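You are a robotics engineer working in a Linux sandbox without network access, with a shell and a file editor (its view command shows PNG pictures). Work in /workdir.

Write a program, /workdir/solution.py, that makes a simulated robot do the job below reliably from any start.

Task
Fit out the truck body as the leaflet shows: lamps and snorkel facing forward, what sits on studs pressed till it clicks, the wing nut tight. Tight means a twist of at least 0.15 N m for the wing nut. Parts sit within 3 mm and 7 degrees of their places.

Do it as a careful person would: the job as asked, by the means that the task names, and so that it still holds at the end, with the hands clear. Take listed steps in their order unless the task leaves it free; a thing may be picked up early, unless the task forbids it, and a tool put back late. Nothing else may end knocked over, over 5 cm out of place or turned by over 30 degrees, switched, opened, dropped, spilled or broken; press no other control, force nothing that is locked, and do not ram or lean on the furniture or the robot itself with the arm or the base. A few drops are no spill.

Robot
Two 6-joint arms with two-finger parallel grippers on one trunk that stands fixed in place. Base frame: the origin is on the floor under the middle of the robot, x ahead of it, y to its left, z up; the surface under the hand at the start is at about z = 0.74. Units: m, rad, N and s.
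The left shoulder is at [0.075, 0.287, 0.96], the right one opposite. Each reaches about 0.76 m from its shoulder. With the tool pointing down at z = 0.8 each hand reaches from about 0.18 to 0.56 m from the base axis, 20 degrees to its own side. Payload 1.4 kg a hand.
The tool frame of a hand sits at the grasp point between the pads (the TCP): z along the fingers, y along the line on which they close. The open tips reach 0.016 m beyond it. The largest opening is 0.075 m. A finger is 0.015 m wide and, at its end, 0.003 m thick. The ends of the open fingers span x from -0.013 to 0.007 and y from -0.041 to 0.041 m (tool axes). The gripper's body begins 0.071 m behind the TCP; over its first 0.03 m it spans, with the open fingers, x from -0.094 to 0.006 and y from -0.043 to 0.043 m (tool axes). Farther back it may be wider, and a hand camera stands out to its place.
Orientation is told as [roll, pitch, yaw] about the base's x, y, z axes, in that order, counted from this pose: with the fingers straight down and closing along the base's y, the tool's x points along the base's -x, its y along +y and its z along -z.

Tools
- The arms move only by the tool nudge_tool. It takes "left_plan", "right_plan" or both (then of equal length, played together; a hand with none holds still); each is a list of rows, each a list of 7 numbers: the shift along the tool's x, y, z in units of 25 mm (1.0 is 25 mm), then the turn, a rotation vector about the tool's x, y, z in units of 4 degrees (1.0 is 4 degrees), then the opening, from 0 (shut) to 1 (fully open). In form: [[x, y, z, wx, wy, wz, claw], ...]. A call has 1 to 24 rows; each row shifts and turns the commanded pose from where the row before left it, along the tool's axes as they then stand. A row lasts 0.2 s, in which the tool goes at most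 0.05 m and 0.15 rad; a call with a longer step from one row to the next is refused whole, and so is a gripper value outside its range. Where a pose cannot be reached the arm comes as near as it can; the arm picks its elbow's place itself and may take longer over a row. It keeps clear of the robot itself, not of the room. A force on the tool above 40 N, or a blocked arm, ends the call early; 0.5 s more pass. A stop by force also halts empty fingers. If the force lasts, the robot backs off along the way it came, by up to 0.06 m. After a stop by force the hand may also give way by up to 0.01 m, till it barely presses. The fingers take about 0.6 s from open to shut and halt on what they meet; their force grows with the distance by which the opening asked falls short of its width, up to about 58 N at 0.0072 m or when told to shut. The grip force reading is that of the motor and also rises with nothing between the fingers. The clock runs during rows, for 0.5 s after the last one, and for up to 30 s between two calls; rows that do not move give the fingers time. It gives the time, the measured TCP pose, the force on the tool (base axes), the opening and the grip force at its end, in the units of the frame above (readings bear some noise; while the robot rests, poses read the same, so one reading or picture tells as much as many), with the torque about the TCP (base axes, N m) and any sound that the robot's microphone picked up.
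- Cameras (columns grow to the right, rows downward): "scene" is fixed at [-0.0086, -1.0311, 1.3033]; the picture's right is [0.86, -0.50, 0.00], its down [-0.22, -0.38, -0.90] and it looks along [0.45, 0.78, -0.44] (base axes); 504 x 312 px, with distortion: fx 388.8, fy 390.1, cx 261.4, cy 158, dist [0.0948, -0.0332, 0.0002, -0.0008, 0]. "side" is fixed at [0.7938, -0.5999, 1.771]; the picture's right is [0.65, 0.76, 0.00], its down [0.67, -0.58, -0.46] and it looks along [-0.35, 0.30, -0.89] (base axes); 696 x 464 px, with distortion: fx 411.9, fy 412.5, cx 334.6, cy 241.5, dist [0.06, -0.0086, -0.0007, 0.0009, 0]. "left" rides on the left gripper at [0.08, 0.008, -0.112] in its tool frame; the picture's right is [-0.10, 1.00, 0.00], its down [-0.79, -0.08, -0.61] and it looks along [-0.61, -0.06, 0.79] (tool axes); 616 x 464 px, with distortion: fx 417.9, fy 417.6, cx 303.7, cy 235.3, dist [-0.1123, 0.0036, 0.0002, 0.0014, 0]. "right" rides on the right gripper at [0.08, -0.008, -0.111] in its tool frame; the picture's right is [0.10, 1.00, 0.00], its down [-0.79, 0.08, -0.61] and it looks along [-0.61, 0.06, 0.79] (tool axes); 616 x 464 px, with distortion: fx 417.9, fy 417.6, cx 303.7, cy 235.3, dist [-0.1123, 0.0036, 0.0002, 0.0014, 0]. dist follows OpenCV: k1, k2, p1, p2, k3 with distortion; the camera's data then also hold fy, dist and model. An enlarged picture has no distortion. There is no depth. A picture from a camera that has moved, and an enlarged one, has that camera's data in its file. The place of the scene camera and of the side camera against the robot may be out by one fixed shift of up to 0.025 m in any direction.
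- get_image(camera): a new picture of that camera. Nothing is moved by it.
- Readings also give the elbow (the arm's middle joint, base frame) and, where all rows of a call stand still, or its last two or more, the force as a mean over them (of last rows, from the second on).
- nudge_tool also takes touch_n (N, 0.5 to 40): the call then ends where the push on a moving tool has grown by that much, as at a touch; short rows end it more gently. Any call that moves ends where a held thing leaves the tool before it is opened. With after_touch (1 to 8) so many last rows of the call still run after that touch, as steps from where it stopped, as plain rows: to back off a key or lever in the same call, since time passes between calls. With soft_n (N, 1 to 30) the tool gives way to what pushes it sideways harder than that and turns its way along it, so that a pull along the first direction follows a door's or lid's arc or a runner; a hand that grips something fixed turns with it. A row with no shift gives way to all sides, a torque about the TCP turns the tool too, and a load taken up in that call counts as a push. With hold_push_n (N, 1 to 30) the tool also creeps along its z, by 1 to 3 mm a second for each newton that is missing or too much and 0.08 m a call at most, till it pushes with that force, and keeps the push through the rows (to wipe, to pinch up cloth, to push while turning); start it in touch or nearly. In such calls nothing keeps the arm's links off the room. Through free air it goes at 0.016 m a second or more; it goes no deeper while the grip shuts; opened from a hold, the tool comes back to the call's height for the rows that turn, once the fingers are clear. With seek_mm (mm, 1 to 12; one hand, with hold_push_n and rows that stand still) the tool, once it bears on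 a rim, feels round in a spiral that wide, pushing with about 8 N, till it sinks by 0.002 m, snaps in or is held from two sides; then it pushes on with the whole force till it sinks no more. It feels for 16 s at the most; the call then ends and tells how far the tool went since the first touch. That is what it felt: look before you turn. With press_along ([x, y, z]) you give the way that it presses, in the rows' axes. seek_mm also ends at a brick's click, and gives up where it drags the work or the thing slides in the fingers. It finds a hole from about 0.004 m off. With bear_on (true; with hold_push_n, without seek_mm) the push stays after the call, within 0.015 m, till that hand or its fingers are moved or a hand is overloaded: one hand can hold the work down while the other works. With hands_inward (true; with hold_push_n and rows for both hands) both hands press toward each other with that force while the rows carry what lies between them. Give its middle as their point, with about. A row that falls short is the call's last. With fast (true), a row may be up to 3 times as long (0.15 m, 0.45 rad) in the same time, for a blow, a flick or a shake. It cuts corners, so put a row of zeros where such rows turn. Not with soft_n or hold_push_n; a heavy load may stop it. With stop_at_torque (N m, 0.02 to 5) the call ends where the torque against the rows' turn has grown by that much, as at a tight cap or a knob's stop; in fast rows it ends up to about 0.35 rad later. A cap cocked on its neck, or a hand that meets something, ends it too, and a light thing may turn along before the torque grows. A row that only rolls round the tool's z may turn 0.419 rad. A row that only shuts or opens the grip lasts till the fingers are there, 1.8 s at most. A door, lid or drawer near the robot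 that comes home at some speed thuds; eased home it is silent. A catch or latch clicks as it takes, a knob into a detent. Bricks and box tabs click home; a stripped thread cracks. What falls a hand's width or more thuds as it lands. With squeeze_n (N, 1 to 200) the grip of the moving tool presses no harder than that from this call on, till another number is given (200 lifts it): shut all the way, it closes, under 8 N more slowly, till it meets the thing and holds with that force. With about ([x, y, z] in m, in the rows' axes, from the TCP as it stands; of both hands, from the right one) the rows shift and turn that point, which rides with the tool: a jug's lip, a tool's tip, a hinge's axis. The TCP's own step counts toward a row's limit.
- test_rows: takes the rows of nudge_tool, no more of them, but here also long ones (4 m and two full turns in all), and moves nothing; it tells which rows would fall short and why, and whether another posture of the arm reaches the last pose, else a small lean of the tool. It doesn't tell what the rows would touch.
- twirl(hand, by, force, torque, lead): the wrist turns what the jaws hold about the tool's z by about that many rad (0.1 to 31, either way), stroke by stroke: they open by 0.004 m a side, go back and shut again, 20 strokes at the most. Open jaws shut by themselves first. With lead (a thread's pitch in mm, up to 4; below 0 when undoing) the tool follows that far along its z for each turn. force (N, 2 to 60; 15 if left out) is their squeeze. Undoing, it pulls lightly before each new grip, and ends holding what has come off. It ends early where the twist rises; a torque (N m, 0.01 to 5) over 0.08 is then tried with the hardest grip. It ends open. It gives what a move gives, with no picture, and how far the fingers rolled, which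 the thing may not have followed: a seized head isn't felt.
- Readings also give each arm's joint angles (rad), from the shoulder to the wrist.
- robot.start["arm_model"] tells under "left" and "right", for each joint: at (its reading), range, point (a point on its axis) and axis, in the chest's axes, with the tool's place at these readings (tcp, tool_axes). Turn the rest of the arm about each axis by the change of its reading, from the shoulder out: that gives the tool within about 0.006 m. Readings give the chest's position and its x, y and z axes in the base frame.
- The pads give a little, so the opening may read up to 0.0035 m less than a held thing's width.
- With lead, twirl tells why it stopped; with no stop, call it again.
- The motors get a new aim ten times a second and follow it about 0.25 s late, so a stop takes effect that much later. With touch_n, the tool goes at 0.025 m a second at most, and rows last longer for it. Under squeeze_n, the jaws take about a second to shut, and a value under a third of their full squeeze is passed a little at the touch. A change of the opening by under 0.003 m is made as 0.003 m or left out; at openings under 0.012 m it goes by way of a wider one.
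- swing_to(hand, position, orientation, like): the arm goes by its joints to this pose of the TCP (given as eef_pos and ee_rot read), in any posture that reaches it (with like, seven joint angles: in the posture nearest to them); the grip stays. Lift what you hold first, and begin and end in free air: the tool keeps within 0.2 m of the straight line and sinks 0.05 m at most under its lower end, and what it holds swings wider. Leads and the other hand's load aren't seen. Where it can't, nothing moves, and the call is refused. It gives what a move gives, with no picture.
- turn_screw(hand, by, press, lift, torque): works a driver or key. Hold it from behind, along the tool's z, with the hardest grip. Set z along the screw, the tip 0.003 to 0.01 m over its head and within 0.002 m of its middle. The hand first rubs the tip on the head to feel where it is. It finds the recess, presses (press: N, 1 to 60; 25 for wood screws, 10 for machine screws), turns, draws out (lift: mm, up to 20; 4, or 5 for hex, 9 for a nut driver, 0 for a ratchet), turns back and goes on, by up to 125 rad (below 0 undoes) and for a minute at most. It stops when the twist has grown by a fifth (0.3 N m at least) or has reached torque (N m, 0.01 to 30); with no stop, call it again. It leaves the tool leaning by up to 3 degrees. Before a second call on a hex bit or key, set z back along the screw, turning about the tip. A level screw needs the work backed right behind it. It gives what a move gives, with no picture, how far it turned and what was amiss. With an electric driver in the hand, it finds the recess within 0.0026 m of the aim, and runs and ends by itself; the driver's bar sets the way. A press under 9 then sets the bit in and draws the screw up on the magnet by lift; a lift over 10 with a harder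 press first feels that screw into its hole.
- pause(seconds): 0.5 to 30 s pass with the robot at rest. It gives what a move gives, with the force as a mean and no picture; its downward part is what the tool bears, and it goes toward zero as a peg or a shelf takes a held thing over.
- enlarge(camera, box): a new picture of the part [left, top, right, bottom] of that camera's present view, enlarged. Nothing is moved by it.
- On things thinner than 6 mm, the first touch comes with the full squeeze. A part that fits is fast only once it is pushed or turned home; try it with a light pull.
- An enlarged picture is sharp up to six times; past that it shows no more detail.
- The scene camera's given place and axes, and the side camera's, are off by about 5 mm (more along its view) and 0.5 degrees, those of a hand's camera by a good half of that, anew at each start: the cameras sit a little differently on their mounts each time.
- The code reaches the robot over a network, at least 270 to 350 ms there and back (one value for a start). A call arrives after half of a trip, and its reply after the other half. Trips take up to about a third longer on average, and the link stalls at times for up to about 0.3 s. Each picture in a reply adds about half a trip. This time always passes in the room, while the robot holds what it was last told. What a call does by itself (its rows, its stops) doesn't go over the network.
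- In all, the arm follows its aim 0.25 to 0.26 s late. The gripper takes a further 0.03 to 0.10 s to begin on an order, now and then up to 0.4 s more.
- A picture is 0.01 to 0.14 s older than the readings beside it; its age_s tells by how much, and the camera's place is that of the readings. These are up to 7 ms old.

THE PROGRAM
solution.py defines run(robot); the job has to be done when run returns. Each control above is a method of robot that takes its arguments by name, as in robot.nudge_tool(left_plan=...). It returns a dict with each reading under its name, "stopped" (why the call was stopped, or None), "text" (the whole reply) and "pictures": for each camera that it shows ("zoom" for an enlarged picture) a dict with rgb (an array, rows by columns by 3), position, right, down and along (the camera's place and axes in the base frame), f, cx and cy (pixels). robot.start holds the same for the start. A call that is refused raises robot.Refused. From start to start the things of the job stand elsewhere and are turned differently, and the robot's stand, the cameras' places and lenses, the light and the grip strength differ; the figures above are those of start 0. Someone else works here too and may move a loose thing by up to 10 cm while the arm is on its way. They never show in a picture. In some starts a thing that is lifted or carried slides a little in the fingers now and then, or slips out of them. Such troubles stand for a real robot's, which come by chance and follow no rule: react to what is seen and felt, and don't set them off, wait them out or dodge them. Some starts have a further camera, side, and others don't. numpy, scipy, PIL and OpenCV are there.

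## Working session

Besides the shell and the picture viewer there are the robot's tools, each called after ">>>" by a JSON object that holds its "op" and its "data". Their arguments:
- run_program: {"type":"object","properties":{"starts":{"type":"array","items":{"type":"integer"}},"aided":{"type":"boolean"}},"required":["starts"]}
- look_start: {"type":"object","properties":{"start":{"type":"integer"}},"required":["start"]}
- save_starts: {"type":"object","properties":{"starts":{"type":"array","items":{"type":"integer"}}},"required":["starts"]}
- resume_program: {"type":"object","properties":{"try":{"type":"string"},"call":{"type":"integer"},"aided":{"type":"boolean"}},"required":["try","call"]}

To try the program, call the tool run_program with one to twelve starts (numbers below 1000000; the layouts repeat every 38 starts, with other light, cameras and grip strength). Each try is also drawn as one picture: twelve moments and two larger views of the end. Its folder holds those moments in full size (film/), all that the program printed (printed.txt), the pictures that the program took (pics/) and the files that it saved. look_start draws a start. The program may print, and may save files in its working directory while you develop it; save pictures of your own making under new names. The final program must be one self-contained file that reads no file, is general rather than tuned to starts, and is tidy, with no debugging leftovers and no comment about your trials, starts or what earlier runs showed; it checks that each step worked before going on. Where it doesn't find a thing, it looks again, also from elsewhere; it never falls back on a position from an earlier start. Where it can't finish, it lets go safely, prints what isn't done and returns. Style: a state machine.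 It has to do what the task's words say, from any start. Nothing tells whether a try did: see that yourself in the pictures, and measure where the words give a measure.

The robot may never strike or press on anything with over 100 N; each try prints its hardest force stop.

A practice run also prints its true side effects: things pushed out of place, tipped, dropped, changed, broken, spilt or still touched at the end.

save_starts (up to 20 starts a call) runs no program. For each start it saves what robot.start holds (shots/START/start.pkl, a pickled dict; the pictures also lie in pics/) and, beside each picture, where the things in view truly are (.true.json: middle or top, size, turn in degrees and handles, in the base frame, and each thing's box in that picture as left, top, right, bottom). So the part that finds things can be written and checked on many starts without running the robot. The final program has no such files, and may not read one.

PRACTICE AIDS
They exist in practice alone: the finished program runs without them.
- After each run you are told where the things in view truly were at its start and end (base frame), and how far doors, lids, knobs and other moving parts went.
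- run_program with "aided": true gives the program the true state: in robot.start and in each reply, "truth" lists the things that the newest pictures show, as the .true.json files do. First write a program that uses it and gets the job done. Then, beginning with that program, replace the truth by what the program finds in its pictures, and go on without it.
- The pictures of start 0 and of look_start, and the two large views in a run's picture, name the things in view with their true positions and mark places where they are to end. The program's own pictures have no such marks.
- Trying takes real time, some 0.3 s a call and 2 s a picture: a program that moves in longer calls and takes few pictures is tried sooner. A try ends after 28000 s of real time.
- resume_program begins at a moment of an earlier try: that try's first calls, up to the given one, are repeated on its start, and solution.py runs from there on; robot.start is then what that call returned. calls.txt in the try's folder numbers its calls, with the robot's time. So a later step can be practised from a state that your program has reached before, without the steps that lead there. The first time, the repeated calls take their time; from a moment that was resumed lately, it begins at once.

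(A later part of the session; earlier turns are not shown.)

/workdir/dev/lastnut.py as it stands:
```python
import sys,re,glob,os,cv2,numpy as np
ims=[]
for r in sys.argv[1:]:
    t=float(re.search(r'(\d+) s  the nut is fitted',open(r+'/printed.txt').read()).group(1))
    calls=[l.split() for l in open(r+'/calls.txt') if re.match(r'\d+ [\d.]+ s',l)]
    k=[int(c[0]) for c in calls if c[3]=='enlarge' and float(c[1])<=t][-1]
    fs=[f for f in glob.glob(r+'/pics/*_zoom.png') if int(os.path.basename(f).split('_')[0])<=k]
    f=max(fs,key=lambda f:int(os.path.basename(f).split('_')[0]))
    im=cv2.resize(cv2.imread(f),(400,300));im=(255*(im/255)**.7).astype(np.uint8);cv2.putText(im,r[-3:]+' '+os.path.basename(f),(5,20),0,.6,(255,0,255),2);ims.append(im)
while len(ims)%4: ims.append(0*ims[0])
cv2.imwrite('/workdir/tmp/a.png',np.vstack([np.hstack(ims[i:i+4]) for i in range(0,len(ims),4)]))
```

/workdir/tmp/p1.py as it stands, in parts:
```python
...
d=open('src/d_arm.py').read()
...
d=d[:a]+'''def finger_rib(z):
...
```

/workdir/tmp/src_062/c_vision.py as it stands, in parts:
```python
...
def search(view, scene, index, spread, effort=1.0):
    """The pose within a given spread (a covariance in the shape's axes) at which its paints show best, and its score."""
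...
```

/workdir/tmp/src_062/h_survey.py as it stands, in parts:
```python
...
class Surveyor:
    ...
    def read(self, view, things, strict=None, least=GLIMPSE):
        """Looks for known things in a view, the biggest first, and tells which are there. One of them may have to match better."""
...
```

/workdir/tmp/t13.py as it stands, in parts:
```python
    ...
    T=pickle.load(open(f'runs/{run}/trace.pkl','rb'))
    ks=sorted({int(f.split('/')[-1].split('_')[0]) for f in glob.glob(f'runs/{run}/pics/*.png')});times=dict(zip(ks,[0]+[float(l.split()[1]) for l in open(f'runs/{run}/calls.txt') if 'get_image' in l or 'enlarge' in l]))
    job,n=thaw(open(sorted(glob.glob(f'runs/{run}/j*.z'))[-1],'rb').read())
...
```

>>> {"op": "run_program", "data": {"starts": [232,234,235,236,249,250,260,262]}}

```text
start 232: the program ran to its end; ended at 3164 s after 1577 calls; force stops 0; side effects: none; picture: runs/063_start232/film.png
truly, at the start (base frame, m): truck body middle [0.572, -0.151, 0.818], turned -90.0 degrees; fuel can middle [0.573, 0.159, 0.763], turned -16.0 degrees; water can middle [0.345, 0.249, 0.763], turned -143.0 degrees; model extinguisher middle [0.409, -0.118, 0.763], turned 166.0 degrees; spare tyre middle [0.688, 0.203, 0.757], turned 9.0 degrees; roof rack middle [0.679, -0.53, 0.756], turned -53.0 degrees; spot lamp middle [0.379, -0.058, 0.747], turned 16.0 degrees; spot lamp middle [0.72, -0.352, 0.747], turned 27.0 degrees; spot lamp middle [0.344, -0.437, 0.747], turned -12.0 degrees; spot lamp middle [0.4, -0.337, 0.747], turned -16.0 degrees; recovery board middle [0.362, 0.021, 0.756], turned -75.0 degrees; recovery board middle [0.41, 0.034, 0.756], turned -75.0 degrees; cargo case middle [0.374, -0.238, 0.754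], turned 175.0 degrees; snorkel middle [0.422, -0.445, 0.748], turned 92.0 degrees; winch middle [0.516, -0.518, 0.751], turned -85.0 degrees; bull bar middle [0.354, -0.571, 0.748], turned 176.0 degrees
truly, at the end (base frame, m): truck body middle [0.561, -0.158, 0.818], turned -92.0 degrees; fuel can middle [0.516, 0.051, 0.827], turned -91.0 degrees; water can middle [0.516, 0.029, 0.827], turned -92.0 degrees; model extinguisher middle [0.514, 0.001, 0.827], turned 103.0 degrees; spare tyre middle [0.604, -0.003, 0.821], turned 25.0 degrees; roof rack middle [0.561, -0.151, 0.906], turned -92.0 degrees; spot lamp middle [0.502, -0.208, 0.916], turned -92.0 degrees; spot lamp middle [0.54, -0.21, 0.916], turned -93.0 degrees; spot lamp middle [0.578, -0.211, 0.916], turned -91.0 degrees; spot lamp middle [0.616, -0.212, 0.916], turned -91.0 degrees; recovery board middle [0.609, -0.142, 0.905], turned 88.0 degrees; recovery board middle [0.515, -0.139, 0.905], turned -92.0 degrees; cargo case middle [0.562, -0.14, 0.915], turned 88.0 degrees; snorkel middle [0.478, -0.253, 0.864], turned -90.0 degrees; winch middle [0.554, -0.385, 0.79], turned -92.0 degrees; bull bar middle [0.554, -0.385, 0.814], turned -92.0 degrees
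  816 s  the rack is fitted
  878 s  the lamp is fitted
  982 s  the lamp is fitted
 1058 s  the lamp is fitted
 1257 s  the lamp is fitted
 1320 s  the board is fitted
 1386 s  the board is fitted
 1453 s  the case is fitted
 1685 s  the snorkel is fitted
 1869 s  the winch is fitted
 1980 s  the bull bar is fitted
 2036 s  the water can is fitted
 2094 s  the fuel can is fitted
 2282 s  the cooler is fitted
 2352 s  the extinguisher is fitted
 2469 s  the tyre is fitted
 3036 s  the nut is fitted
 3164 s  Everything is fitted.

start 234: the program ran to its end; ended at 3472 s after 1693 calls; force stops 0; side effects: none; picture: runs/063_start234/film.png
truly, at the start (base frame, m): truck body middle [0.577, 0.069, 0.818], turned 83.0 degrees; fuel can middle [0.501, 0.378, 0.763], turned -23.0 degrees; water can middle [0.304, 0.453, 0.763], turned -5.0 degrees; model extinguisher middle [0.496, 0.446, 0.763], turned 46.0 degrees; spare tyre middle [0.764, 0.407, 0.757], turned -154.0 degrees; roof rack middle [0.599, -0.328, 0.756], turned 29.0 degrees; spot lamp middle [0.393, 0.112, 0.747], turned 141.0 degrees; spot lamp middle [0.406, -0.173, 0.747], turned -83.0 degrees; spot lamp middle [0.457, -0.282, 0.747], turned -144.0 degrees; spot lamp middle [0.417, 0.018, 0.747], turned -81.0 degrees; recovery board middle [0.364, 0.267, 0.756], turned -94.0 degrees; recovery board middle [0.414, 0.264, 0.756], turned -94.0 degrees; cargo case middle [0.39, -0.058, 0.754], turned -65.0 degrees; snorkel middle [0.356, -0.278, 0.748], turned -121.0 degrees; winch middle [0.309, -0.03, 0.751], turned 145.0 degrees; bull bar middle [0.387, -0.421, 0.748], turned -5.0 degrees
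truly, at the end (base frame, m): truck body middle [0.562, 0.077, 0.818], turned 83.0 degrees; fuel can middle [0.587, -0.135, 0.827], turned 83.0 degrees; water can middle [0.59, -0.113, 0.827], turned -97.0 degrees; model extinguisher middle [0.594, -0.085, 0.827], turned 95.0 degrees; spare tyre middle [0.505, -0.073, 0.821], turned -141.0 degrees; roof rack middle [0.562, 0.07, 0.906], turned 83.0 degrees; spot lamp middle [0.513, 0.136, 0.916], turned 83.0 degrees; spot lamp middle [0.588, 0.126, 0.916], turned 83.0 degrees; spot lamp middle [0.626, 0.121, 0.916], turned 83.0 degrees; spot lamp middle [0.55, 0.131, 0.916], turned 83.0 degrees; recovery board middle [0.514, 0.065, 0.905], turned 83.0 degrees; recovery board middle [0.607, 0.053, 0.905], turned -97.0 degrees; cargo case middle [0.56, 0.059, 0.915], turned -98.0 degrees; snorkel middle [0.654, 0.163, 0.864], turned 83.0 degrees; winch middle [0.591, 0.302, 0.79], turned -97.0 degrees; bull bar middle [0.591, 0.302, 0.814], turned 83.0 degrees
  843 s  the rack is fitted
  968 s  the lamp is fitted
 1150 s  the lamp is fitted
 1276 s  the lamp is fitted
 1409 s  the lamp is fitted
 1475 s  the board is fitted
 1542 s  the board is fitted
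 1617 s  the case is fitted
 1742 s  the snorkel is fitted
 1955 s  the winch is fitted
 2141 s  the bull bar is fitted
 2207 s  the water can is fitted
 2276 s  the fuel can is fitted
 2436 s  the cooler is fitted
 2500 s  the extinguisher is fitted
 2636 s  the tyre is fitted
 3183 s  the nut is fitted
 3472 s  Everything is fitted.

start 235: the program ran to its end; ended at 2984 s after 1449 calls; force stops 0; side effects: none; picture: runs/063_start235/film.png
truly, at the start (base frame, m): truck body middle [0.564, -0.01, 0.818], turned -94.0 degrees; fuel can middle [0.434, 0.487, 0.763], turned 64.0 degrees; water can middle [0.428, 0.372, 0.763], turned 143.0 degrees; model extinguisher middle [0.321, -0.009, 0.763], turned 125.0 degrees; spare tyre middle [0.653, 0.332, 0.757], turned 148.0 degrees; roof rack middle [0.541, -0.412, 0.756], turned 179.0 degrees; spot lamp middle [0.252, 0.037, 0.747], turned 178.0 degrees; spot lamp middle [0.298, -0.298, 0.747], turned 46.0 degrees; spot lamp middle [0.287, -0.229, 0.747], turned -137.0 degrees; spot lamp middle [0.285, -0.075, 0.747], turned -128.0 degrees; recovery board middle [0.359, 0.132, 0.756], turned -73.0 degrees; recovery board middle [0.407, 0.146, 0.756], turned -73.0 degrees; cargo case middle [0.375, -0.205, 0.754], turned -165.0 degrees; snorkel middle [0.435, -0.095, 0.748], turned -107.0 degrees; winch middle [0.397, -0.391, 0.751], turned -149.0 degrees; bull bar middle [0.272, -0.508, 0.748], turned -118.0 degrees
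truly, at the end (base frame, m): truck body middle [0.551, -0.008, 0.818], turned -94.0 degrees; fuel can middle [0.513, 0.202, 0.827], turned 86.0 degrees; water can middle [0.512, 0.18, 0.827], turned 86.0 degrees; model extinguisher middle [0.51, 0.151, 0.827], turned 65.0 degrees; spare tyre middle [0.599, 0.145, 0.821], turned 83.0 degrees; roof rack middle [0.551, -0.001, 0.906], turned -94.0 degrees; spot lamp middle [0.566, -0.061, 0.916], turned -92.0 degrees; spot lamp middle [0.491, -0.056, 0.916], turned -93.0 degrees; spot lamp middle [0.528, -0.059, 0.916], turned -93.0 degrees; spot lamp middle [0.604, -0.064, 0.916], turned -93.0 degrees; recovery board middle [0.505, 0.013, 0.905], turned -94.0 degrees; recovery board middle [0.599, 0.007, 0.905], turned 87.0 degrees; cargo case middle [0.552, 0.01, 0.915], turned -94.0 degrees; snorkel middle [0.464, -0.1, 0.864], turned -93.0 degrees; winch middle [0.535, -0.235, 0.79], turned -94.0 degrees; bull bar middle [0.535, -0.235, 0.814], turned -94.0 degrees
  775 s  check: the rack does not sit in its place
  865 s  the rack is fitted
  980 s  the lamp is fitted
 1062 s  the lamp is fitted
 1224 s  the lamp is fitted
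 1404 s  the lamp is fitted
 1480 s  the board is fitted
 1545 s  the board is fitted
 1604 s  the case is fitted
 1685 s  the snorkel is fitted
 1793 s  the winch is fitted
 1963 s  the bull bar is fitted
 2013 s  the water can is fitted
 2065 s  the fuel can is fitted
 2146 s  the cooler is fitted
 2212 s  the extinguisher is fitted
 2328 s  the tyre is fitted
 2843 s  the nut is fitted
 2984 s  Everything is fitted.

start 236: the program ran to its end; ended at 4822 s after 2230 calls; force stops 0; side effects: none; picture: runs/063_start236/film.png
truly, at the start (base frame, m): truck body middle [0.518, 0.011, 0.818], turned -87.0 degrees; fuel can middle [0.297, 0.216, 0.763], turned 176.0 degrees; water can middle [0.288, 0.433, 0.763], turned -111.0 degrees; model extinguisher middle [0.262, -0.018, 0.763], turned 5.0 degrees; spare tyre middle [0.419, 0.442, 0.757], turned -130.0 degrees; roof rack middle [0.53, -0.454, 0.756], turned 4.0 degrees; spot lamp middle [0.353, -0.003, 0.747], turned -27.0 degrees; spot lamp middle [0.391, -0.308, 0.747], turned 72.0 degrees; spot lamp middle [0.363, -0.216, 0.747], turned -4.0 degrees; spot lamp middle [0.347, -0.393, 0.747], turned 104.0 degrees; recovery board middle [0.259, 0.118, 0.756], turned -81.0 degrees; recovery board middle [0.309, 0.126, 0.756], turned -81.0 degrees; cargo case middle [0.34, -0.088, 0.754], turned -47.0 degrees; snorkel middle [0.564, -0.307, 0.748], turned -136.0 degrees; winch middle [0.326, -0.271, 0.751], turned 143.0 degrees; bull bar middle [0.362, -0.552, 0.748], turned -53.0 degrees
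truly, at the end (base frame, m): truck body middle [0.522, 0.01, 0.818], turned -88.0 degrees; fuel can middle [0.462, 0.215, 0.827], turned -88.0 degrees; water can middle [0.462, 0.193, 0.827], turned -88.0 degrees; model extinguisher middle [0.464, 0.164, 0.827], turned -168.0 degrees; spare tyre middle [0.553, 0.167, 0.821], turned -3.0 degrees; roof rack middle [0.521, 0.017, 0.906], turned -87.0 degrees; spot lamp middle [0.543, -0.041, 0.916], turned -87.0 degrees; spot lamp middle [0.581, -0.04, 0.916], turned -86.0 degrees; spot lamp middle [0.467, -0.045, 0.916], turned -88.0 degrees; spot lamp middle [0.505, -0.043, 0.916], turned -88.0 degrees; recovery board middle [0.474, 0.026, 0.905], turned -88.0 degrees; recovery board middle [0.568, 0.03, 0.905], turned -88.0 degrees; cargo case middle [0.521, 0.028, 0.915], turned 93.0 degrees; snorkel middle [0.446, -0.091, 0.864], turned -88.0 degrees; winch middle [0.531, -0.217, 0.79], turned -87.0 degrees; bull bar middle [0.531, -0.217, 0.814], turned -87.0 degrees
  696 s  put_down: the rack is not where it was
  725 s  fetch: the rack is not where it was
  751 s  fetch: the rack is not where it was
  800 s  fetch: the rack is not where it was
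  831 s  fetch: the rack is not where it was
  894 s  choose: no hold on the rack was found
  927 s  choose: no hold on the rack was found
  927 s  choose: no hold on the rack was found
  927 s  choose: no hold on the rack was found
  962 s  choose: no hold on the rack was found
 1031 s  choose: no hold on the rack was found
 1031 s  choose: no hold on the rack was found
 1190 s  the snorkel is fitted
 1349 s  the winch is fitted
 1381 s  fetch: the left arm does not get where it should
 1421 s  fetch: the bull bar is not where it was
 1592 s  choose: no bull bar was found
 1750 s  choose: no bull bar was found
 1877 s  fetch: the bull bar is not where it was
 2046 s  choose: no bull bar was found
 2114 s  fetch: the fingers missed the bull bar
 2131 s  fetch: the bull bar is not where it was
 2311 s  fetch: the fingers missed the bull bar
 2327 s  fetch: the bull bar is not where it was
 2493 s  choose: no bull bar was found
 2656 s  the water can is fitted
 2719 s  the fuel can is fitted
 2832 s  the cooler is fitted
 2894 s  the extinguisher is fitted
 2959 s  the tyre is fitted
 3611 s  the nut is fitted
 3687 s  fit: the right arm does not get where it should
 3750 s  fit: the right arm was stopped
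 3864 s  the rack is fitted
 3941 s  the lamp is fitted
 4015 s  the lamp is fitted
 4134 s  the lamp is fitted
 4305 s  the lamp is fitted
 4377 s  the board is fitted
 4440 s  the board is fitted
 4508 s  the case is fitted
 4685 s  the bull bar is fitted
 4822 s  Everything is fitted.

start 249: the program ran to its end; ended at 3913 s after 1817 calls; force stops 0; side effects: none; picture: runs/063_start249/film.png
truly, at the start (base frame, m): truck body middle [0.624, -0.024, 0.818], turned 85.0 degrees; fuel can middle [0.426, 0.128, 0.763], turned 46.0 degrees; water can middle [0.317, 0.291, 0.763], turned -44.0 degrees; model extinguisher middle [0.332, 0.044, 0.763], turned -78.0 degrees; spare tyre middle [0.507, 0.419, 0.757], turned 140.0 degrees; roof rack middle [0.549, -0.524, 0.756], turned 60.0 degrees; spot lamp middle [0.292, -0.065, 0.747], turned -159.0 degrees; spot lamp middle [0.455, -0.338, 0.747], turned 104.0 degrees; spot lamp middle [0.468, -0.133, 0.747], turned -100.0 degrees; spot lamp middle [0.4, -0.405, 0.747], turned -162.0 degrees; recovery board middle [0.407, 0.017, 0.756], turned -111.0 degrees; recovery board middle [0.454, -0.001, 0.756], turned -111.0 degrees; cargo case middle [0.322, 0.173, 0.754], turned -146.0 degrees; snorkel middle [0.417, -0.26, 0.748], turned -130.0 degrees; winch middle [0.33, -0.146, 0.751], turned -163.0 degrees; bull bar middle [0.29, -0.35, 0.748], turned -160.0 degrees
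truly, at the end (base frame, m): truck body middle [0.612, -0.019, 0.818], turned 85.0 degrees; fuel can middle [0.646, -0.229, 0.827], turned -95.0 degrees; water can middle [0.648, -0.207, 0.827], turned -95.0 degrees; model extinguisher middle [0.65, -0.179, 0.827], turned 4.0 degrees; spare tyre middle [0.561, -0.171, 0.821], turned -113.0 degrees; roof rack middle [0.611, -0.026, 0.906], turned 85.0 degrees; spot lamp middle [0.635, 0.032, 0.916], turned 86.0 degrees; spot lamp middle [0.672, 0.029, 0.916], turned 85.0 degrees; spot lamp middle [0.559, 0.038, 0.916], turned 85.0 degrees; spot lamp middle [0.597, 0.035, 0.916], turned 85.0 degrees; recovery board middle [0.657, -0.04, 0.905], turned -95.0 degrees; recovery board middle [0.563, -0.033, 0.905], turned -95.0 degrees; cargo case middle [0.61, -0.036, 0.915], turned 86.0 degrees; snorkel middle [0.699, 0.072, 0.864], turned 87.0 degrees; winch middle [0.63, 0.208, 0.79], turned 86.0 degrees; bull bar middle [0.63, 0.208, 0.814], turned 86.0 degrees
  955 s  the rack is fitted
 1093 s  the lamp is fitted
 1252 s  the lamp is fitted
 1519 s  the lamp is fitted
 1717 s  the lamp is fitted
 1796 s  the board is fitted
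 1876 s  the board is fitted
 1942 s  the case is fitted
 2082 s  the snorkel is fitted
 2348 s  the winch is fitted
 2561 s  the bull bar is fitted
 2636 s  the water can is fitted
 2718 s  check: the fuel can does not sit in its place
 2766 s  the fuel can is fitted
 2850 s  the cooler is fitted
 2920 s  the extinguisher is fitted
 3000 s  the tyre is fitted
 3634 s  the nut is fitted
 3913 s  Everything is fitted.

start 250: the program ran to its end; ended at 3931 s after 2030 calls; force stops 0; side effects: none; picture: runs/063_start250/film.png
truly, at the start (base frame, m): truck body middle [0.531, -0.138, 0.818], turned -91.0 degrees; fuel can middle [0.398, 0.193, 0.763], turned 134.0 degrees; water can middle [0.662, 0.214, 0.763], turned -7.0 degrees; model extinguisher middle [0.461, 0.279, 0.763], turned 8.0 degrees; spare tyre middle [0.559, 0.216, 0.757], turned 6.0 degrees; roof rack middle [0.535, -0.512, 0.756], turned -175.0 degrees; spot lamp middle [0.309, -0.212, 0.747], turned -34.0 degrees; spot lamp middle [0.383, 0.096, 0.747], turned -172.0 degrees; spot lamp middle [0.268, -0.432, 0.747], turned -59.0 degrees; spot lamp middle [0.682, -0.367, 0.747], turned 46.0 degrees; recovery board middle [0.32, 0.005, 0.756], turned -103.0 degrees; recovery board middle [0.369, -0.007, 0.756], turned -103.0 degrees; cargo case middle [0.351, -0.393, 0.754], turned 58.0 degrees; snorkel middle [0.272, -0.34, 0.747], turned -114.0 degrees; winch middle [0.35, -0.271, 0.751], turned 139.0 degrees; bull bar middle [0.361, -0.53, 0.748], turned -175.0 degrees
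truly, at the end (base frame, m): truck body middle [0.513, -0.148, 0.818], turned -96.0 degrees; fuel can middle [0.482, 0.065, 0.827], turned 84.0 degrees; water can middle [0.48, 0.043, 0.827], turned -96.0 degrees; model extinguisher middle [0.476, 0.013, 0.827], turned -120.0 degrees; spare tyre middle [0.565, 0.004, 0.821], turned -25.0 degrees; roof rack middle [0.514, -0.141, 0.906], turned -95.0 degrees; spot lamp middle [0.527, -0.201, 0.916], turned -95.0 degrees; spot lamp middle [0.565, -0.205, 0.916], turned -95.0 degrees; spot lamp middle [0.451, -0.194, 0.916], turned -96.0 degrees; spot lamp middle [0.489, -0.198, 0.916], turned -97.0 degrees; recovery board middle [0.468, -0.126, 0.905], turned -95.0 degrees; recovery board middle [0.561, -0.135, 0.905], turned 84.0 degrees; cargo case middle [0.515, -0.13, 0.915], turned -96.0 degrees; snorkel middle [0.424, -0.237, 0.864], turned -95.0 degrees; winch middle [0.491, -0.374, 0.79], turned -95.0 degrees; bull bar middle [0.491, -0.374, 0.814], turned -96.0 degrees
  743 s  the rack is fitted
  893 s  the lamp is fitted
 1018 s  the lamp is fitted
 1088 s  the lamp is fitted
 1156 s  the lamp is fitted
 1219 s  the board is fitted
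 1292 s  the board is fitted
 1353 s  the case is fitted
 1830 s  fit: the snorkel did not go into its place
 2116 s  fit: the right arm does not get where it should
 2181 s  fetch: the snorkel is not where it was
 2353 s  the snorkel is fitted
 2543 s  the winch is fitted
 2652 s  the bull bar is fitted
 2713 s  the water can is fitted
 2768 s  the fuel can is fitted
 2955 s  the cooler is fitted
 3021 s  the extinguisher is fitted
 3093 s  the tyre is fitted
 3137 s  fetch: the nut is not where it was
 3806 s  the nut is fitted
 3931 s  Everything is fitted.

start 260: the program ran to its end; ended at 3004 s after 1456 calls; force stops 0; side effects: none; picture: runs/063_start260/film.png
truly, at the start (base frame, m): truck body middle [0.47, -0.15, 0.818], turned -88.0 degrees; fuel can middle [0.419, 0.149, 0.763], turned -6.0 degrees; water can middle [0.414, 0.211, 0.763], turned -124.0 degrees; model extinguisher middle [0.215, -0.219, 0.763], turned 88.0 degrees; spare tyre middle [0.267, 0.159, 0.757], turned 41.0 degrees; roof rack middle [0.593, -0.557, 0.756], turned 51.0 degrees; spot lamp middle [0.261, -0.113, 0.747], turned 27.0 degrees; spot lamp middle [0.242, -0.443, 0.747], turned -107.0 degrees; spot lamp middle [0.397, -0.654, 0.747], turned 64.0 degrees; spot lamp middle [0.305, -0.332, 0.747], turned 99.0 degrees; recovery board middle [0.271, -0.027, 0.756], turned -70.0 degrees; recovery board middle [0.317, -0.01, 0.756], turned -70.0 degrees; cargo case middle [0.324, -0.126, 0.754], turned -103.0 degrees; snorkel middle [0.344, -0.476, 0.748], turned 131.0 degrees; winch middle [0.334, -0.575, 0.751], turned -154.0 degrees; bull bar middle [0.207, -0.338, 0.748], turned 177.0 degrees
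truly, at the end (base frame, m): truck body middle [0.488, -0.151, 0.818], turned -88.0 degrees; fuel can middle [0.429, 0.055, 0.827], turned 93.0 degrees; water can middle [0.43, 0.033, 0.827], turned 94.0 degrees; model extinguisher middle [0.43, 0.004, 0.827], turned 145.0 degrees; spare tyre middle [0.52, 0.006, 0.821], turned 92.0 degrees; roof rack middle [0.488, -0.143, 0.906], turned -88.0 degrees; spot lamp middle [0.433, -0.205, 0.916], turned -89.0 degrees; spot lamp middle [0.471, -0.203, 0.916], turned -88.0 degrees; spot lamp middle [0.509, -0.202, 0.916], turned -88.0 degrees; spot lamp middle [0.547, -0.201, 0.916], turned -89.0 degrees; recovery board middle [0.441, -0.135, 0.905], turned -88.0 degrees; recovery board middle [0.535, -0.131, 0.905], turned 92.0 degrees; cargo case middle [0.488, -0.133, 0.915], turned -88.0 degrees; snorkel middle [0.412, -0.251, 0.864], turned -90.0 degrees; winch middle [0.496, -0.378, 0.79], turned -88.0 degrees; bull bar middle [0.496, -0.378, 0.814], turned -88.0 degrees
  370 s  fetch: the rack is not where it was
  541 s  the rack is fitted
  667 s  the lamp is fitted
  787 s  the lamp is fitted
  959 s  the lamp is fitted
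 1145 s  the lamp is fitted
 1204 s  the board is fitted
 1264 s  the board is fitted
 1342 s  the case is fitted
 1514 s  the snorkel is fitted
 1632 s  the winch is fitted
 1674 s  put_down: the bull bar is not where it was
 1807 s  the bull bar is fitted
 1874 s  the water can is fitted
 1928 s  the fuel can is fitted
 1993 s  the cooler is fitted
 2121 s  the extinguisher is fitted
 2197 s  the tyre is fitted
 2885 s  the nut is fitted
 3004 s  Everything is fitted.

start 262: the program ran to its end; ended at 3731 s after 1772 calls; force stops 0; side effects: none; picture: runs/063_start262/film.png
truly, at the start (base frame, m): truck body middle [0.67, 0.041, 0.818], turned 87.0 degrees; fuel can middle [0.526, 0.294, 0.763], turned -100.0 degrees; water can middle [0.374, 0.281, 0.763], turned -132.0 degrees; model extinguisher middle [0.496, 0.138, 0.763], turned -2.0 degrees; spare tyre middle [0.621, 0.397, 0.757], turned 11.0 degrees; roof rack middle [0.767, -0.325, 0.756], turned -84.0 degrees; spot lamp middle [0.381, -0.195, 0.747], turned 166.0 degrees; spot lamp middle [0.459, -0.268, 0.747], turned -57.0 degrees; spot lamp middle [0.527, 0.032, 0.747], turned -38.0 degrees; spot lamp middle [0.358, -0.08, 0.747], turned -50.0 degrees; recovery board middle [0.38, 0.017, 0.756], turned -109.0 degrees; recovery board middle [0.427, 0.0, 0.756], turned -109.0 degrees; cargo case middle [0.361, 0.205, 0.754], turned -113.0 degrees; snorkel middle [0.57, -0.253, 0.748], turned 132.0 degrees; winch middle [0.418, -0.352, 0.751], turned -171.0 degrees; bull bar middle [0.575, -0.471, 0.748], turned -123.0 degrees
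truly, at the end (base frame, m): truck body middle [0.667, 0.039, 0.818], turned 86.0 degrees; fuel can middle [0.705, -0.171, 0.827], turned -94.0 degrees; water can middle [0.706, -0.15, 0.827], turned -94.0 degrees; model extinguisher middle [0.708, -0.121, 0.827], turned -28.0 degrees; spare tyre middle [0.619, -0.114, 0.821], turned 24.0 degrees; roof rack middle [0.666, 0.031, 0.906], turned 87.0 degrees; spot lamp middle [0.726, 0.087, 0.916], turned 86.0 degrees; spot lamp middle [0.689, 0.089, 0.916], turned 86.0 degrees; spot lamp middle [0.651, 0.092, 0.916], turned 86.0 degrees; spot lamp middle [0.613, 0.094, 0.916], turned 86.0 degrees; recovery board middle [0.619, 0.024, 0.905], turned -93.0 degrees; recovery board middle [0.712, 0.018, 0.905], turned 87.0 degrees; cargo case middle [0.665, 0.021, 0.915], turned -94.0 degrees; snorkel middle [0.753, 0.13, 0.864], turned 86.0 degrees; winch middle [0.681, 0.265, 0.79], turned -94.0 degrees; bull bar middle [0.681, 0.265, 0.814], turned -94.0 degrees
 1044 s  check: the rack does not sit in its place
 1124 s  the rack is fitted
 1194 s  the lamp is fitted
 1334 s  the lamp is fitted
 1473 s  the lamp is fitted
 1612 s  the lamp is fitted
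 1678 s  the board is fitted
 1747 s  the board is fitted
 1760 s  fetch: the case is not where it was
 1844 s  the case is fitted
 2166 s  the snorkel is fitted
 2354 s  the winch is fitted
 2540 s  the bull bar is fitted
 2602 s  the water can is fitted
 2656 s  the fuel can is fitted
 2778 s  the cooler is fitted
 2845 s  the extinguisher is fitted
 2926 s  the tyre is fitted
 3469 s  the nut is fitted
 3496 s  tow: the right arm was stopped
 3571 s  tow: the right arm was stopped
 3731 s  Everything is fitted.
```

```bash
cd /workdir; python dev/seats.py <<'EOF'
232: 561 -158 818 -92;516 51 827 -91;516 29 827 -92;514 1 827 103;604 -3 821 25;561 -151 906 -92;502 -208 916 -92;540 -210 916 -93;578 -211 916 -91;616 -212 916 -91;609 -142 905 88;515 -139 905 -92;562 -140 915 88;478 -253 864 -90;554 -385 790 -92;554 -385 814 -92
234: 562 77 818 83;587 -135 827 83;590 -113 827 -97;594 -85 827 95;505 -73 821 -141;562 70 906 83;513 136 916 83;588 126 916 83;626 121 916 83;550 131 916 83;514 65 905 83;607 53 905 -97;560 59 915 -98;654 163 864 83;591 302 790 -97;591 302 814 83
235: 551 -8 818 -94;513 202 827 86;512 180 827 86;510 151 827 65;599 145 821 83;551 -1 906 -94;566 -61 916 -92;491 -56 916 -93;528 -59 916 -93;604 -64 916 -93;505 13 905 -94;599 7 905 87;552 10 915 -94;464 -100 864 -93;535 -235 790 -94;535 -235 814 -94
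236: 522 10 818 -88;462 215 827 -88;462 193 827 -88;464 164 827 -168;553 167 821 -3;521 17 906 -87;543 -41 916 -87;581 -40 916 -86;467 -45 916 -88;505 -43 916 -88;474 26 905 -88;568 30 905 -88;521 28 915 93;446 -91 864 -88;531 -217 790 -87;531 -217 814 -87
249: 612 -19 818 85;646 -229 827 -95;648 -207 827 -95;650 -179 827 4;561 -171 821 -113;611 -26 906 85;635 32 916 86;672 29 916 85;559 38 916 85;597 35 916 85;657 -40 905 -95;563 -33 905 -95;610 -36 915 86;699 72 864 87;630 208 790 86;630 208 814 86
250: 513 -148 818 -96;482 65 827 84;480 43 827 -96;476 13 827 -120;565 4 821 -25;514 -141 906 -95;527 -201 916 -95;565 -205 916 -95;451 -194 916 -96;489 -198 916 -97;468 -126 905 -95;561 -135 905 84;515 -130 915 -96;424 -237 864 -95;491 -374 790 -95;491 -374 814 -96
260: 488 -151 818 -88;429 55 827 93;430 33 827 94;430 4 827 145;520 6 821 92;488 -143 906 -88;433 -205 916 -89;471 -203 916 -88;509 -202 916 -88;547 -201 916 -89;441 -135 905 -88;535 -131 905 92;488 -133 915 -88;412 -251 864 -90;496 -378 790 -88;496 -378 814 -88
262: 667 39 818 86;705 -171 827 -94;706 -150 827 -94;708 -121 827 -28;619 -114 821 24;666 31 906 87;726 87 916 86;689 89 916 86;651 92 916 86;613 94 916 86;619 24 905 -93;712 18 905 87;665 21 915 -94;753 130 864 86;681 265 790 -94;681 265 814 -94
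EOF
rm -f tmp/a.png; python dev/lastnut.py runs/063_start2*; mv tmp/a.png tmp/nuts.png
cat > dev/pt.py <<'EOF'
"""pt.py run cols width t1 t2 ...: the program's last picture at or before each time"""
import sys,re,glob,os,cv2,numpy as np
r,cols,w=sys.argv[1],int(sys.argv[2]),int(sys.argv[3])
T={int(l.split()[0]):float(l.split()[1]) for l in open(r+'/calls.txt') if re.match(r'\d+ [\d.]+ s',l)}
fs=sorted((int(os.path.basename(f).split('_')[0]),f) for f in glob.glob(r+'/pics/*.png'))
ims=[]
for a in sys.argv[4:]:
    k,f=[(k,f) for k,f in fs if T.get(k,0)<=float(a.rstrip('w')) and not(a[-1]=='w' and 'zoom' in f)][-1]
    im=cv2.resize(cv2.imread(f),(w,w*3//4));im=(255*(im/255)**.7).astype(np.uint8);cv2.putText(im,f'{T.get(k,0):.0f}s '+os.path.basename(f),(5,20),0,.6,(255,0,255),2);ims.append(im)
while len(ims)%cols: ims.append(0*ims[0])
cv2.imwrite('/workdir/tmp/a.png',np.vstack([np.hstack(ims[i:i+cols]) for i in range(0,len(ims),cols)]))
EOF
python dev/pt.py runs/063_start236 4 450 660w 690w 696 715w 751w 800w 860w 1031w
```

```text
232 worst 0.9 mm (water), 1.9 deg (snorkel)
234 worst 1.0 mm (water), 0.7 deg (case)
235 worst 0.9 mm (ext), 1.9 deg (lamp)
236 worst 0.8 mm (fuel), 1.6 deg (lamp)
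249 worst 1.2 mm (truck), 1.7 deg (snorkel)
250 worst 1.1 mm (fuel), 1.4 deg (lamp)
260 worst 0.9 mm (tyre), 2.0 deg (snorkel)
262 worst 1.0 mm (fuel), 0.7 deg (rack)
```

View /workdir/tmp/nuts.png

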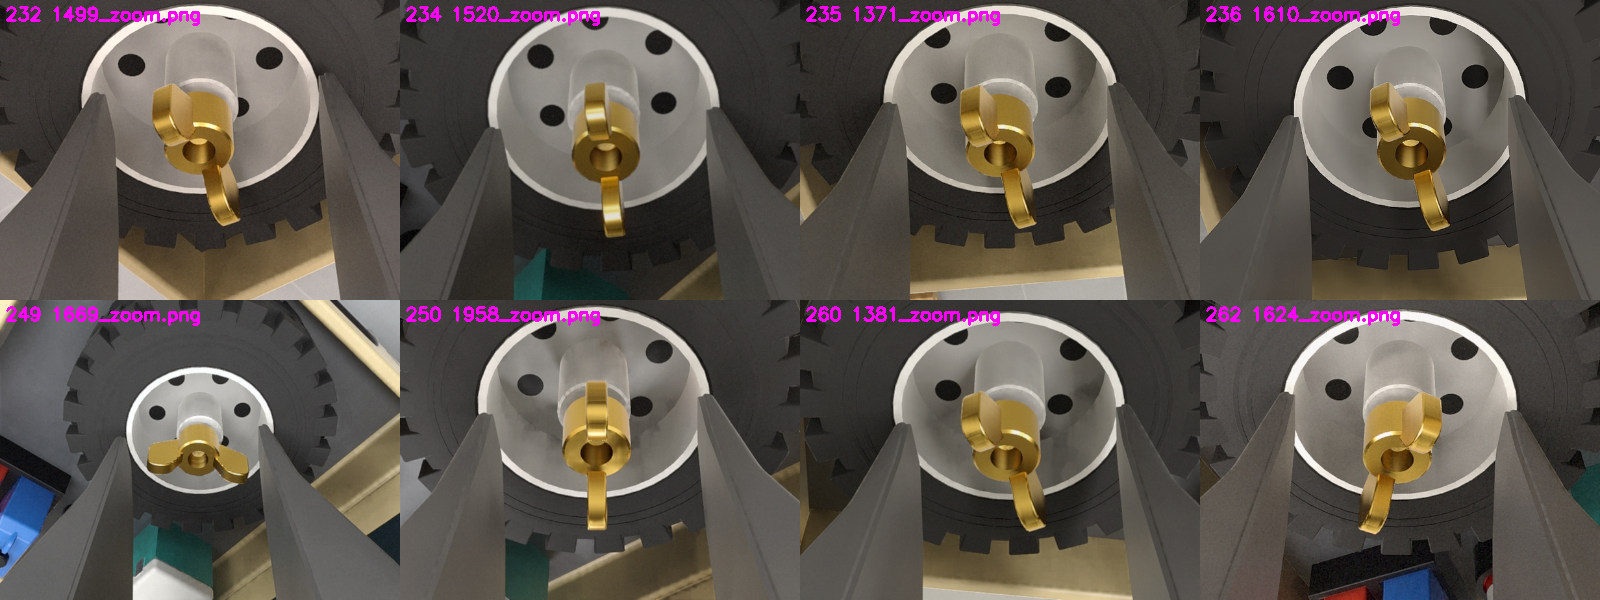

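View /workdir/tmp/a.png

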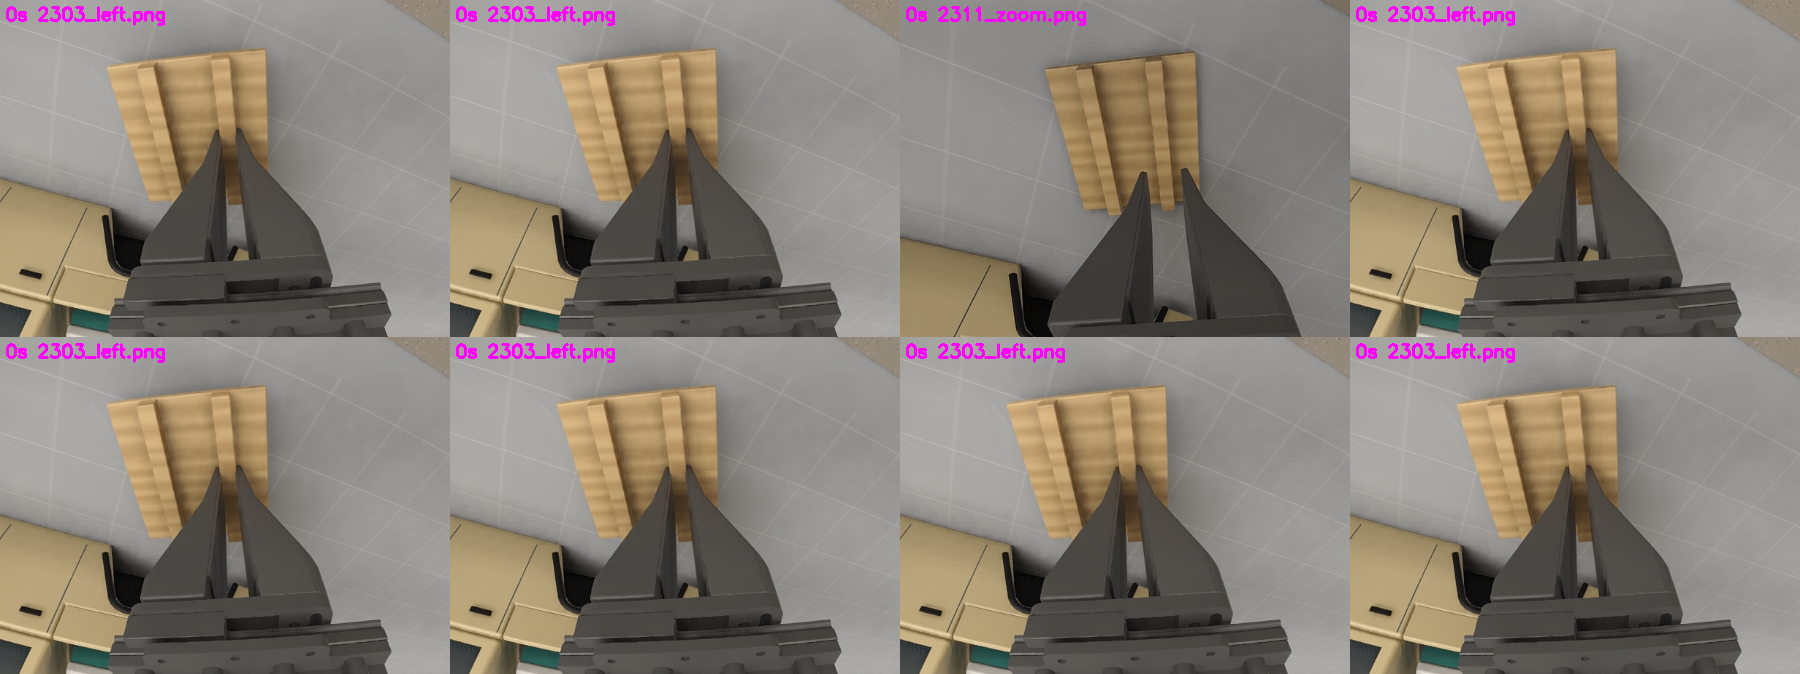

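```bash
cd /workdir; r=runs/063_start236; head -4 $r/calls.txt; tail -3 $r/calls.txt; ls $r/pics | sort -n | head -12 | tr '\n' ' '; cat $r/pics/2311_zoom.json | head -c 500; echo; grep -c -E "enlarge|get_image" $r/calls.txt; ls $r/pics/*.png | wc -l; ls $r/pics/*_zoom.png | wc -l; grep -c enlarge $r/calls.txt
```

```text
1 0.2 s get_image
2 3.4 s get_image
3 4.1 s get_image
4 5.0 s enlarge
2228 4814.6 s swing_to
2229 4820.3 s nudge_tool
2230 4822.3 s nudge_tool
000_left.json 000_left.png 000_right.json 000_right.png 000_scene.json 000_scene.png 000_side.json 000_side.png 001_scene.json 001_scene.png 002_side.json 002_side.png {"position": [0.2321, 0.1251, 0.9143], "right": [-0.3924, 0.9172, 0.0698], "down": [0.7605, 0.2808, 0.5855], "along": [0.5174, 0.2829, -0.8077], "f": 474.6, "cx": 351.4, "cy": 298.7, "age_s": 0.022}
862
866
646
646
```

```bash
cd /workdir; cat > dev/pt.py <<'EOF'
"""pt.py cols width run:time[w] ...: the program's last picture at or before each time (w: not enlarged; time 'nut': when the nut was done)"""
import sys,re,glob,os,cv2,numpy as np
cols,w=int(sys.argv[1]),int(sys.argv[2]);ims=[]
for arg in sys.argv[3:]:
    r,a=arg.split(':');r=glob.glob('/workdir/runs/06[2-9]_start'+r)[-1]
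    if a=='nut': a=re.search(r'(\d+) s  the nut is fitted',open(r+'/printed.txt').read()).group(1)
    T=[float(l.split()[1]) for l in open(r+'/calls.txt') if re.search('enlarge|get_image',l)]
    fs=[f for k,f in sorted((int(os.path.basename(f).split('_')[0]),f) for f in glob.glob(r+'/pics/*.png')) if k]
    assert len(T)==len(fs)
    t,f=[(t,f) for t,f in zip(T,fs) if t<=float(a.rstrip('w')) and not(a[-1]=='w' and 'zoom' in f)][-1]
    im=cv2.resize(cv2.imread(f),(w,w*3//4));im=(255*(im/255)**.7).astype(np.uint8);cv2.putText(im,f'{r[-3:]} {t:.0f}s',(5,20),0,.6,(255,0,255),2);ims.append(im)
while len(ims)%cols: ims.append(0*ims[0])
cv2.imwrite('/workdir/tmp/a.png',np.vstack([np.hstack(ims[i:i+cols]) for i in range(0,len(ims),cols)]))
EOF
rm -f tmp/a.png tmp/nuts.png; python dev/pt.py 6 280 $(for s in 200 201 202 203 204 205 206 207 232 234 235 236 249 250 260 262; do echo $s:nut; done); mv tmp/a.png tmp/nuts.png; python dev/pt.py 4 450 $(for t in 660w 690w 697 715w 751w 800w 860w 1031w; do echo 236:$t; done)
```

```text
(no output)
```

View /workdir/tmp/nuts.png

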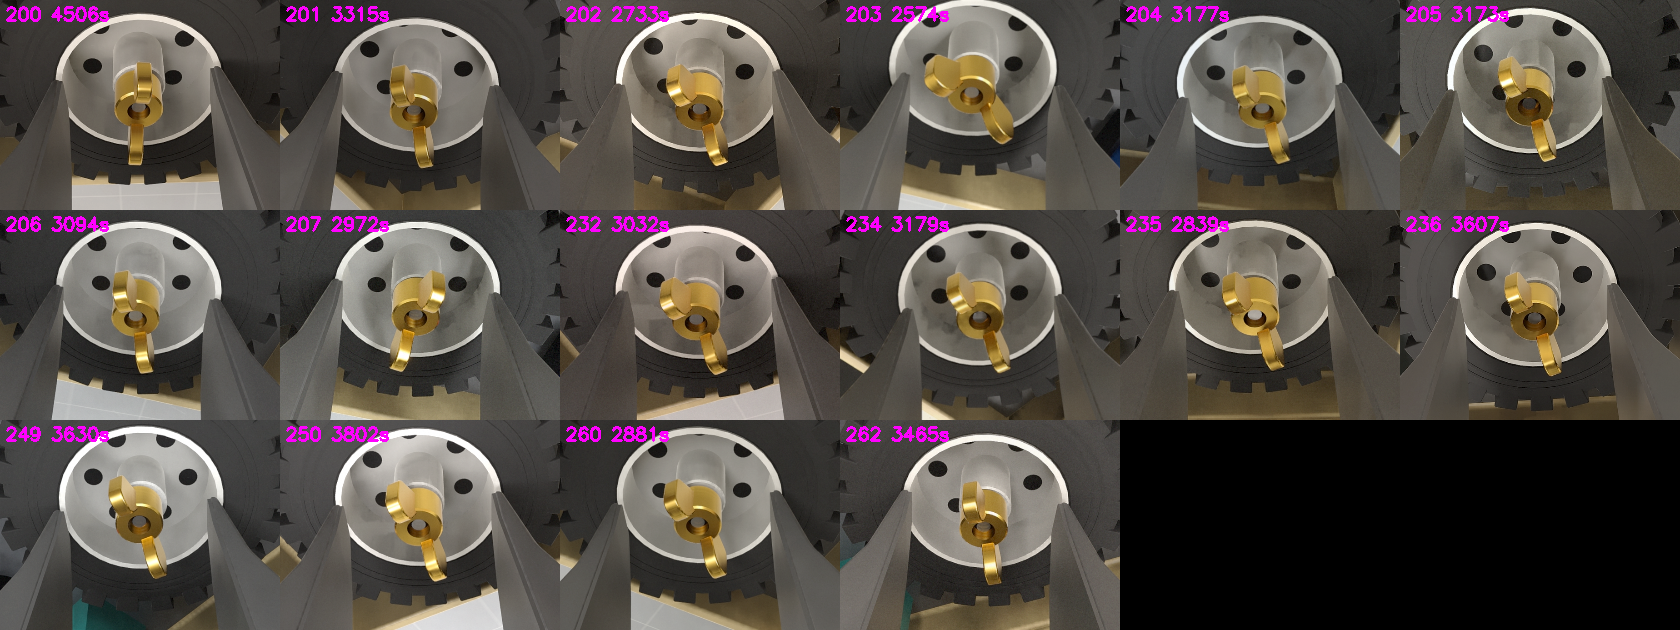

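View /workdir/tmp/a.png

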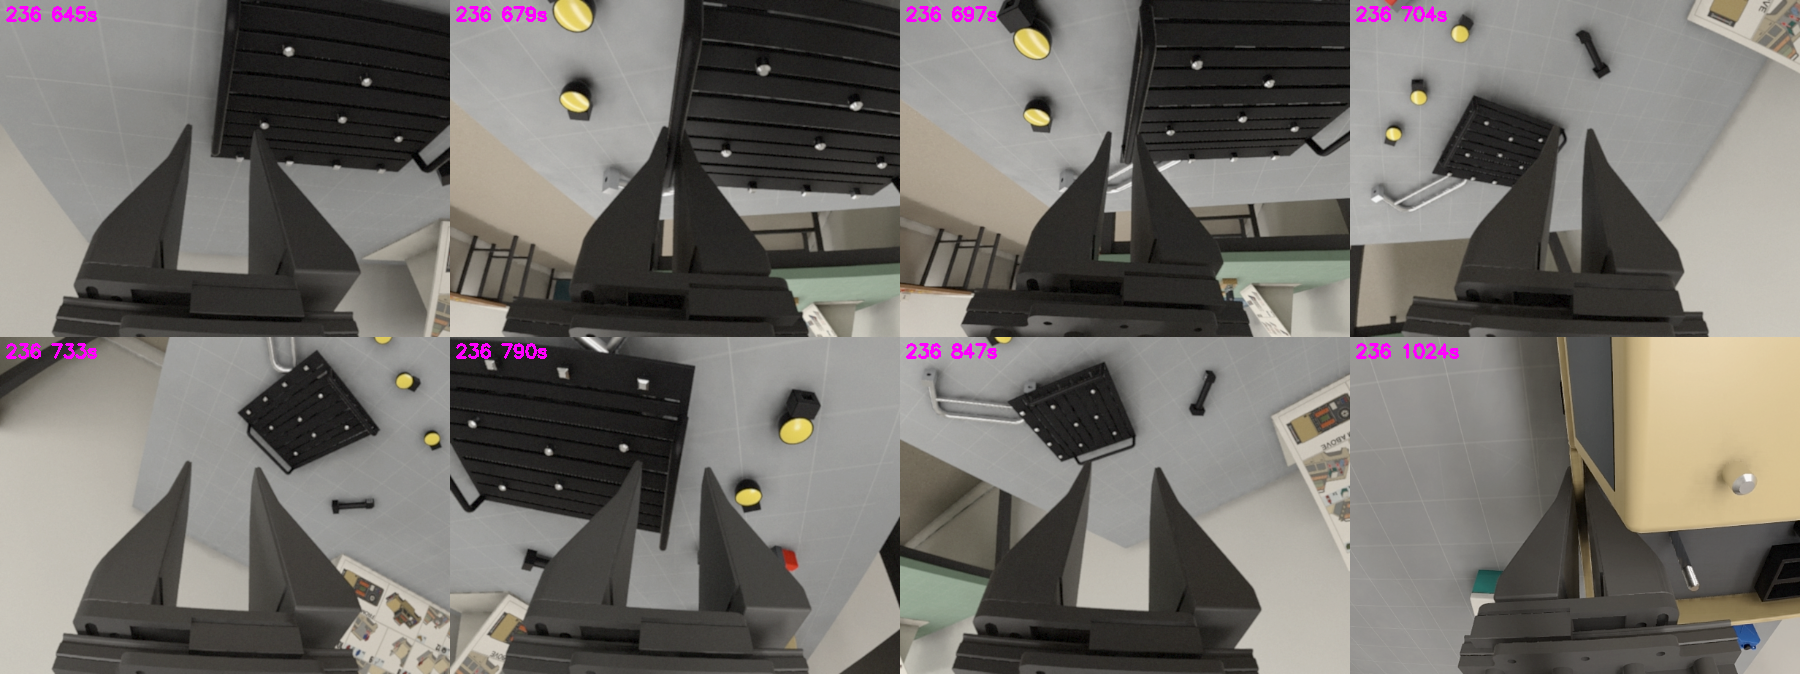

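```bash
cd /workdir && cmp solution.py tmp/final_062.py && echo same && python -m py_compile solution.py && echo compiles && wc -l solution.py && grep -nE "open\(|pickle|truth|imread|imwrite|np\.load|np\.save|json" solution.py | head; grep -niE "#.*(start [0-9]|trial|earlier run|tried)" solution.py | head
```

```text
same
compiles
3192 solution.py
```

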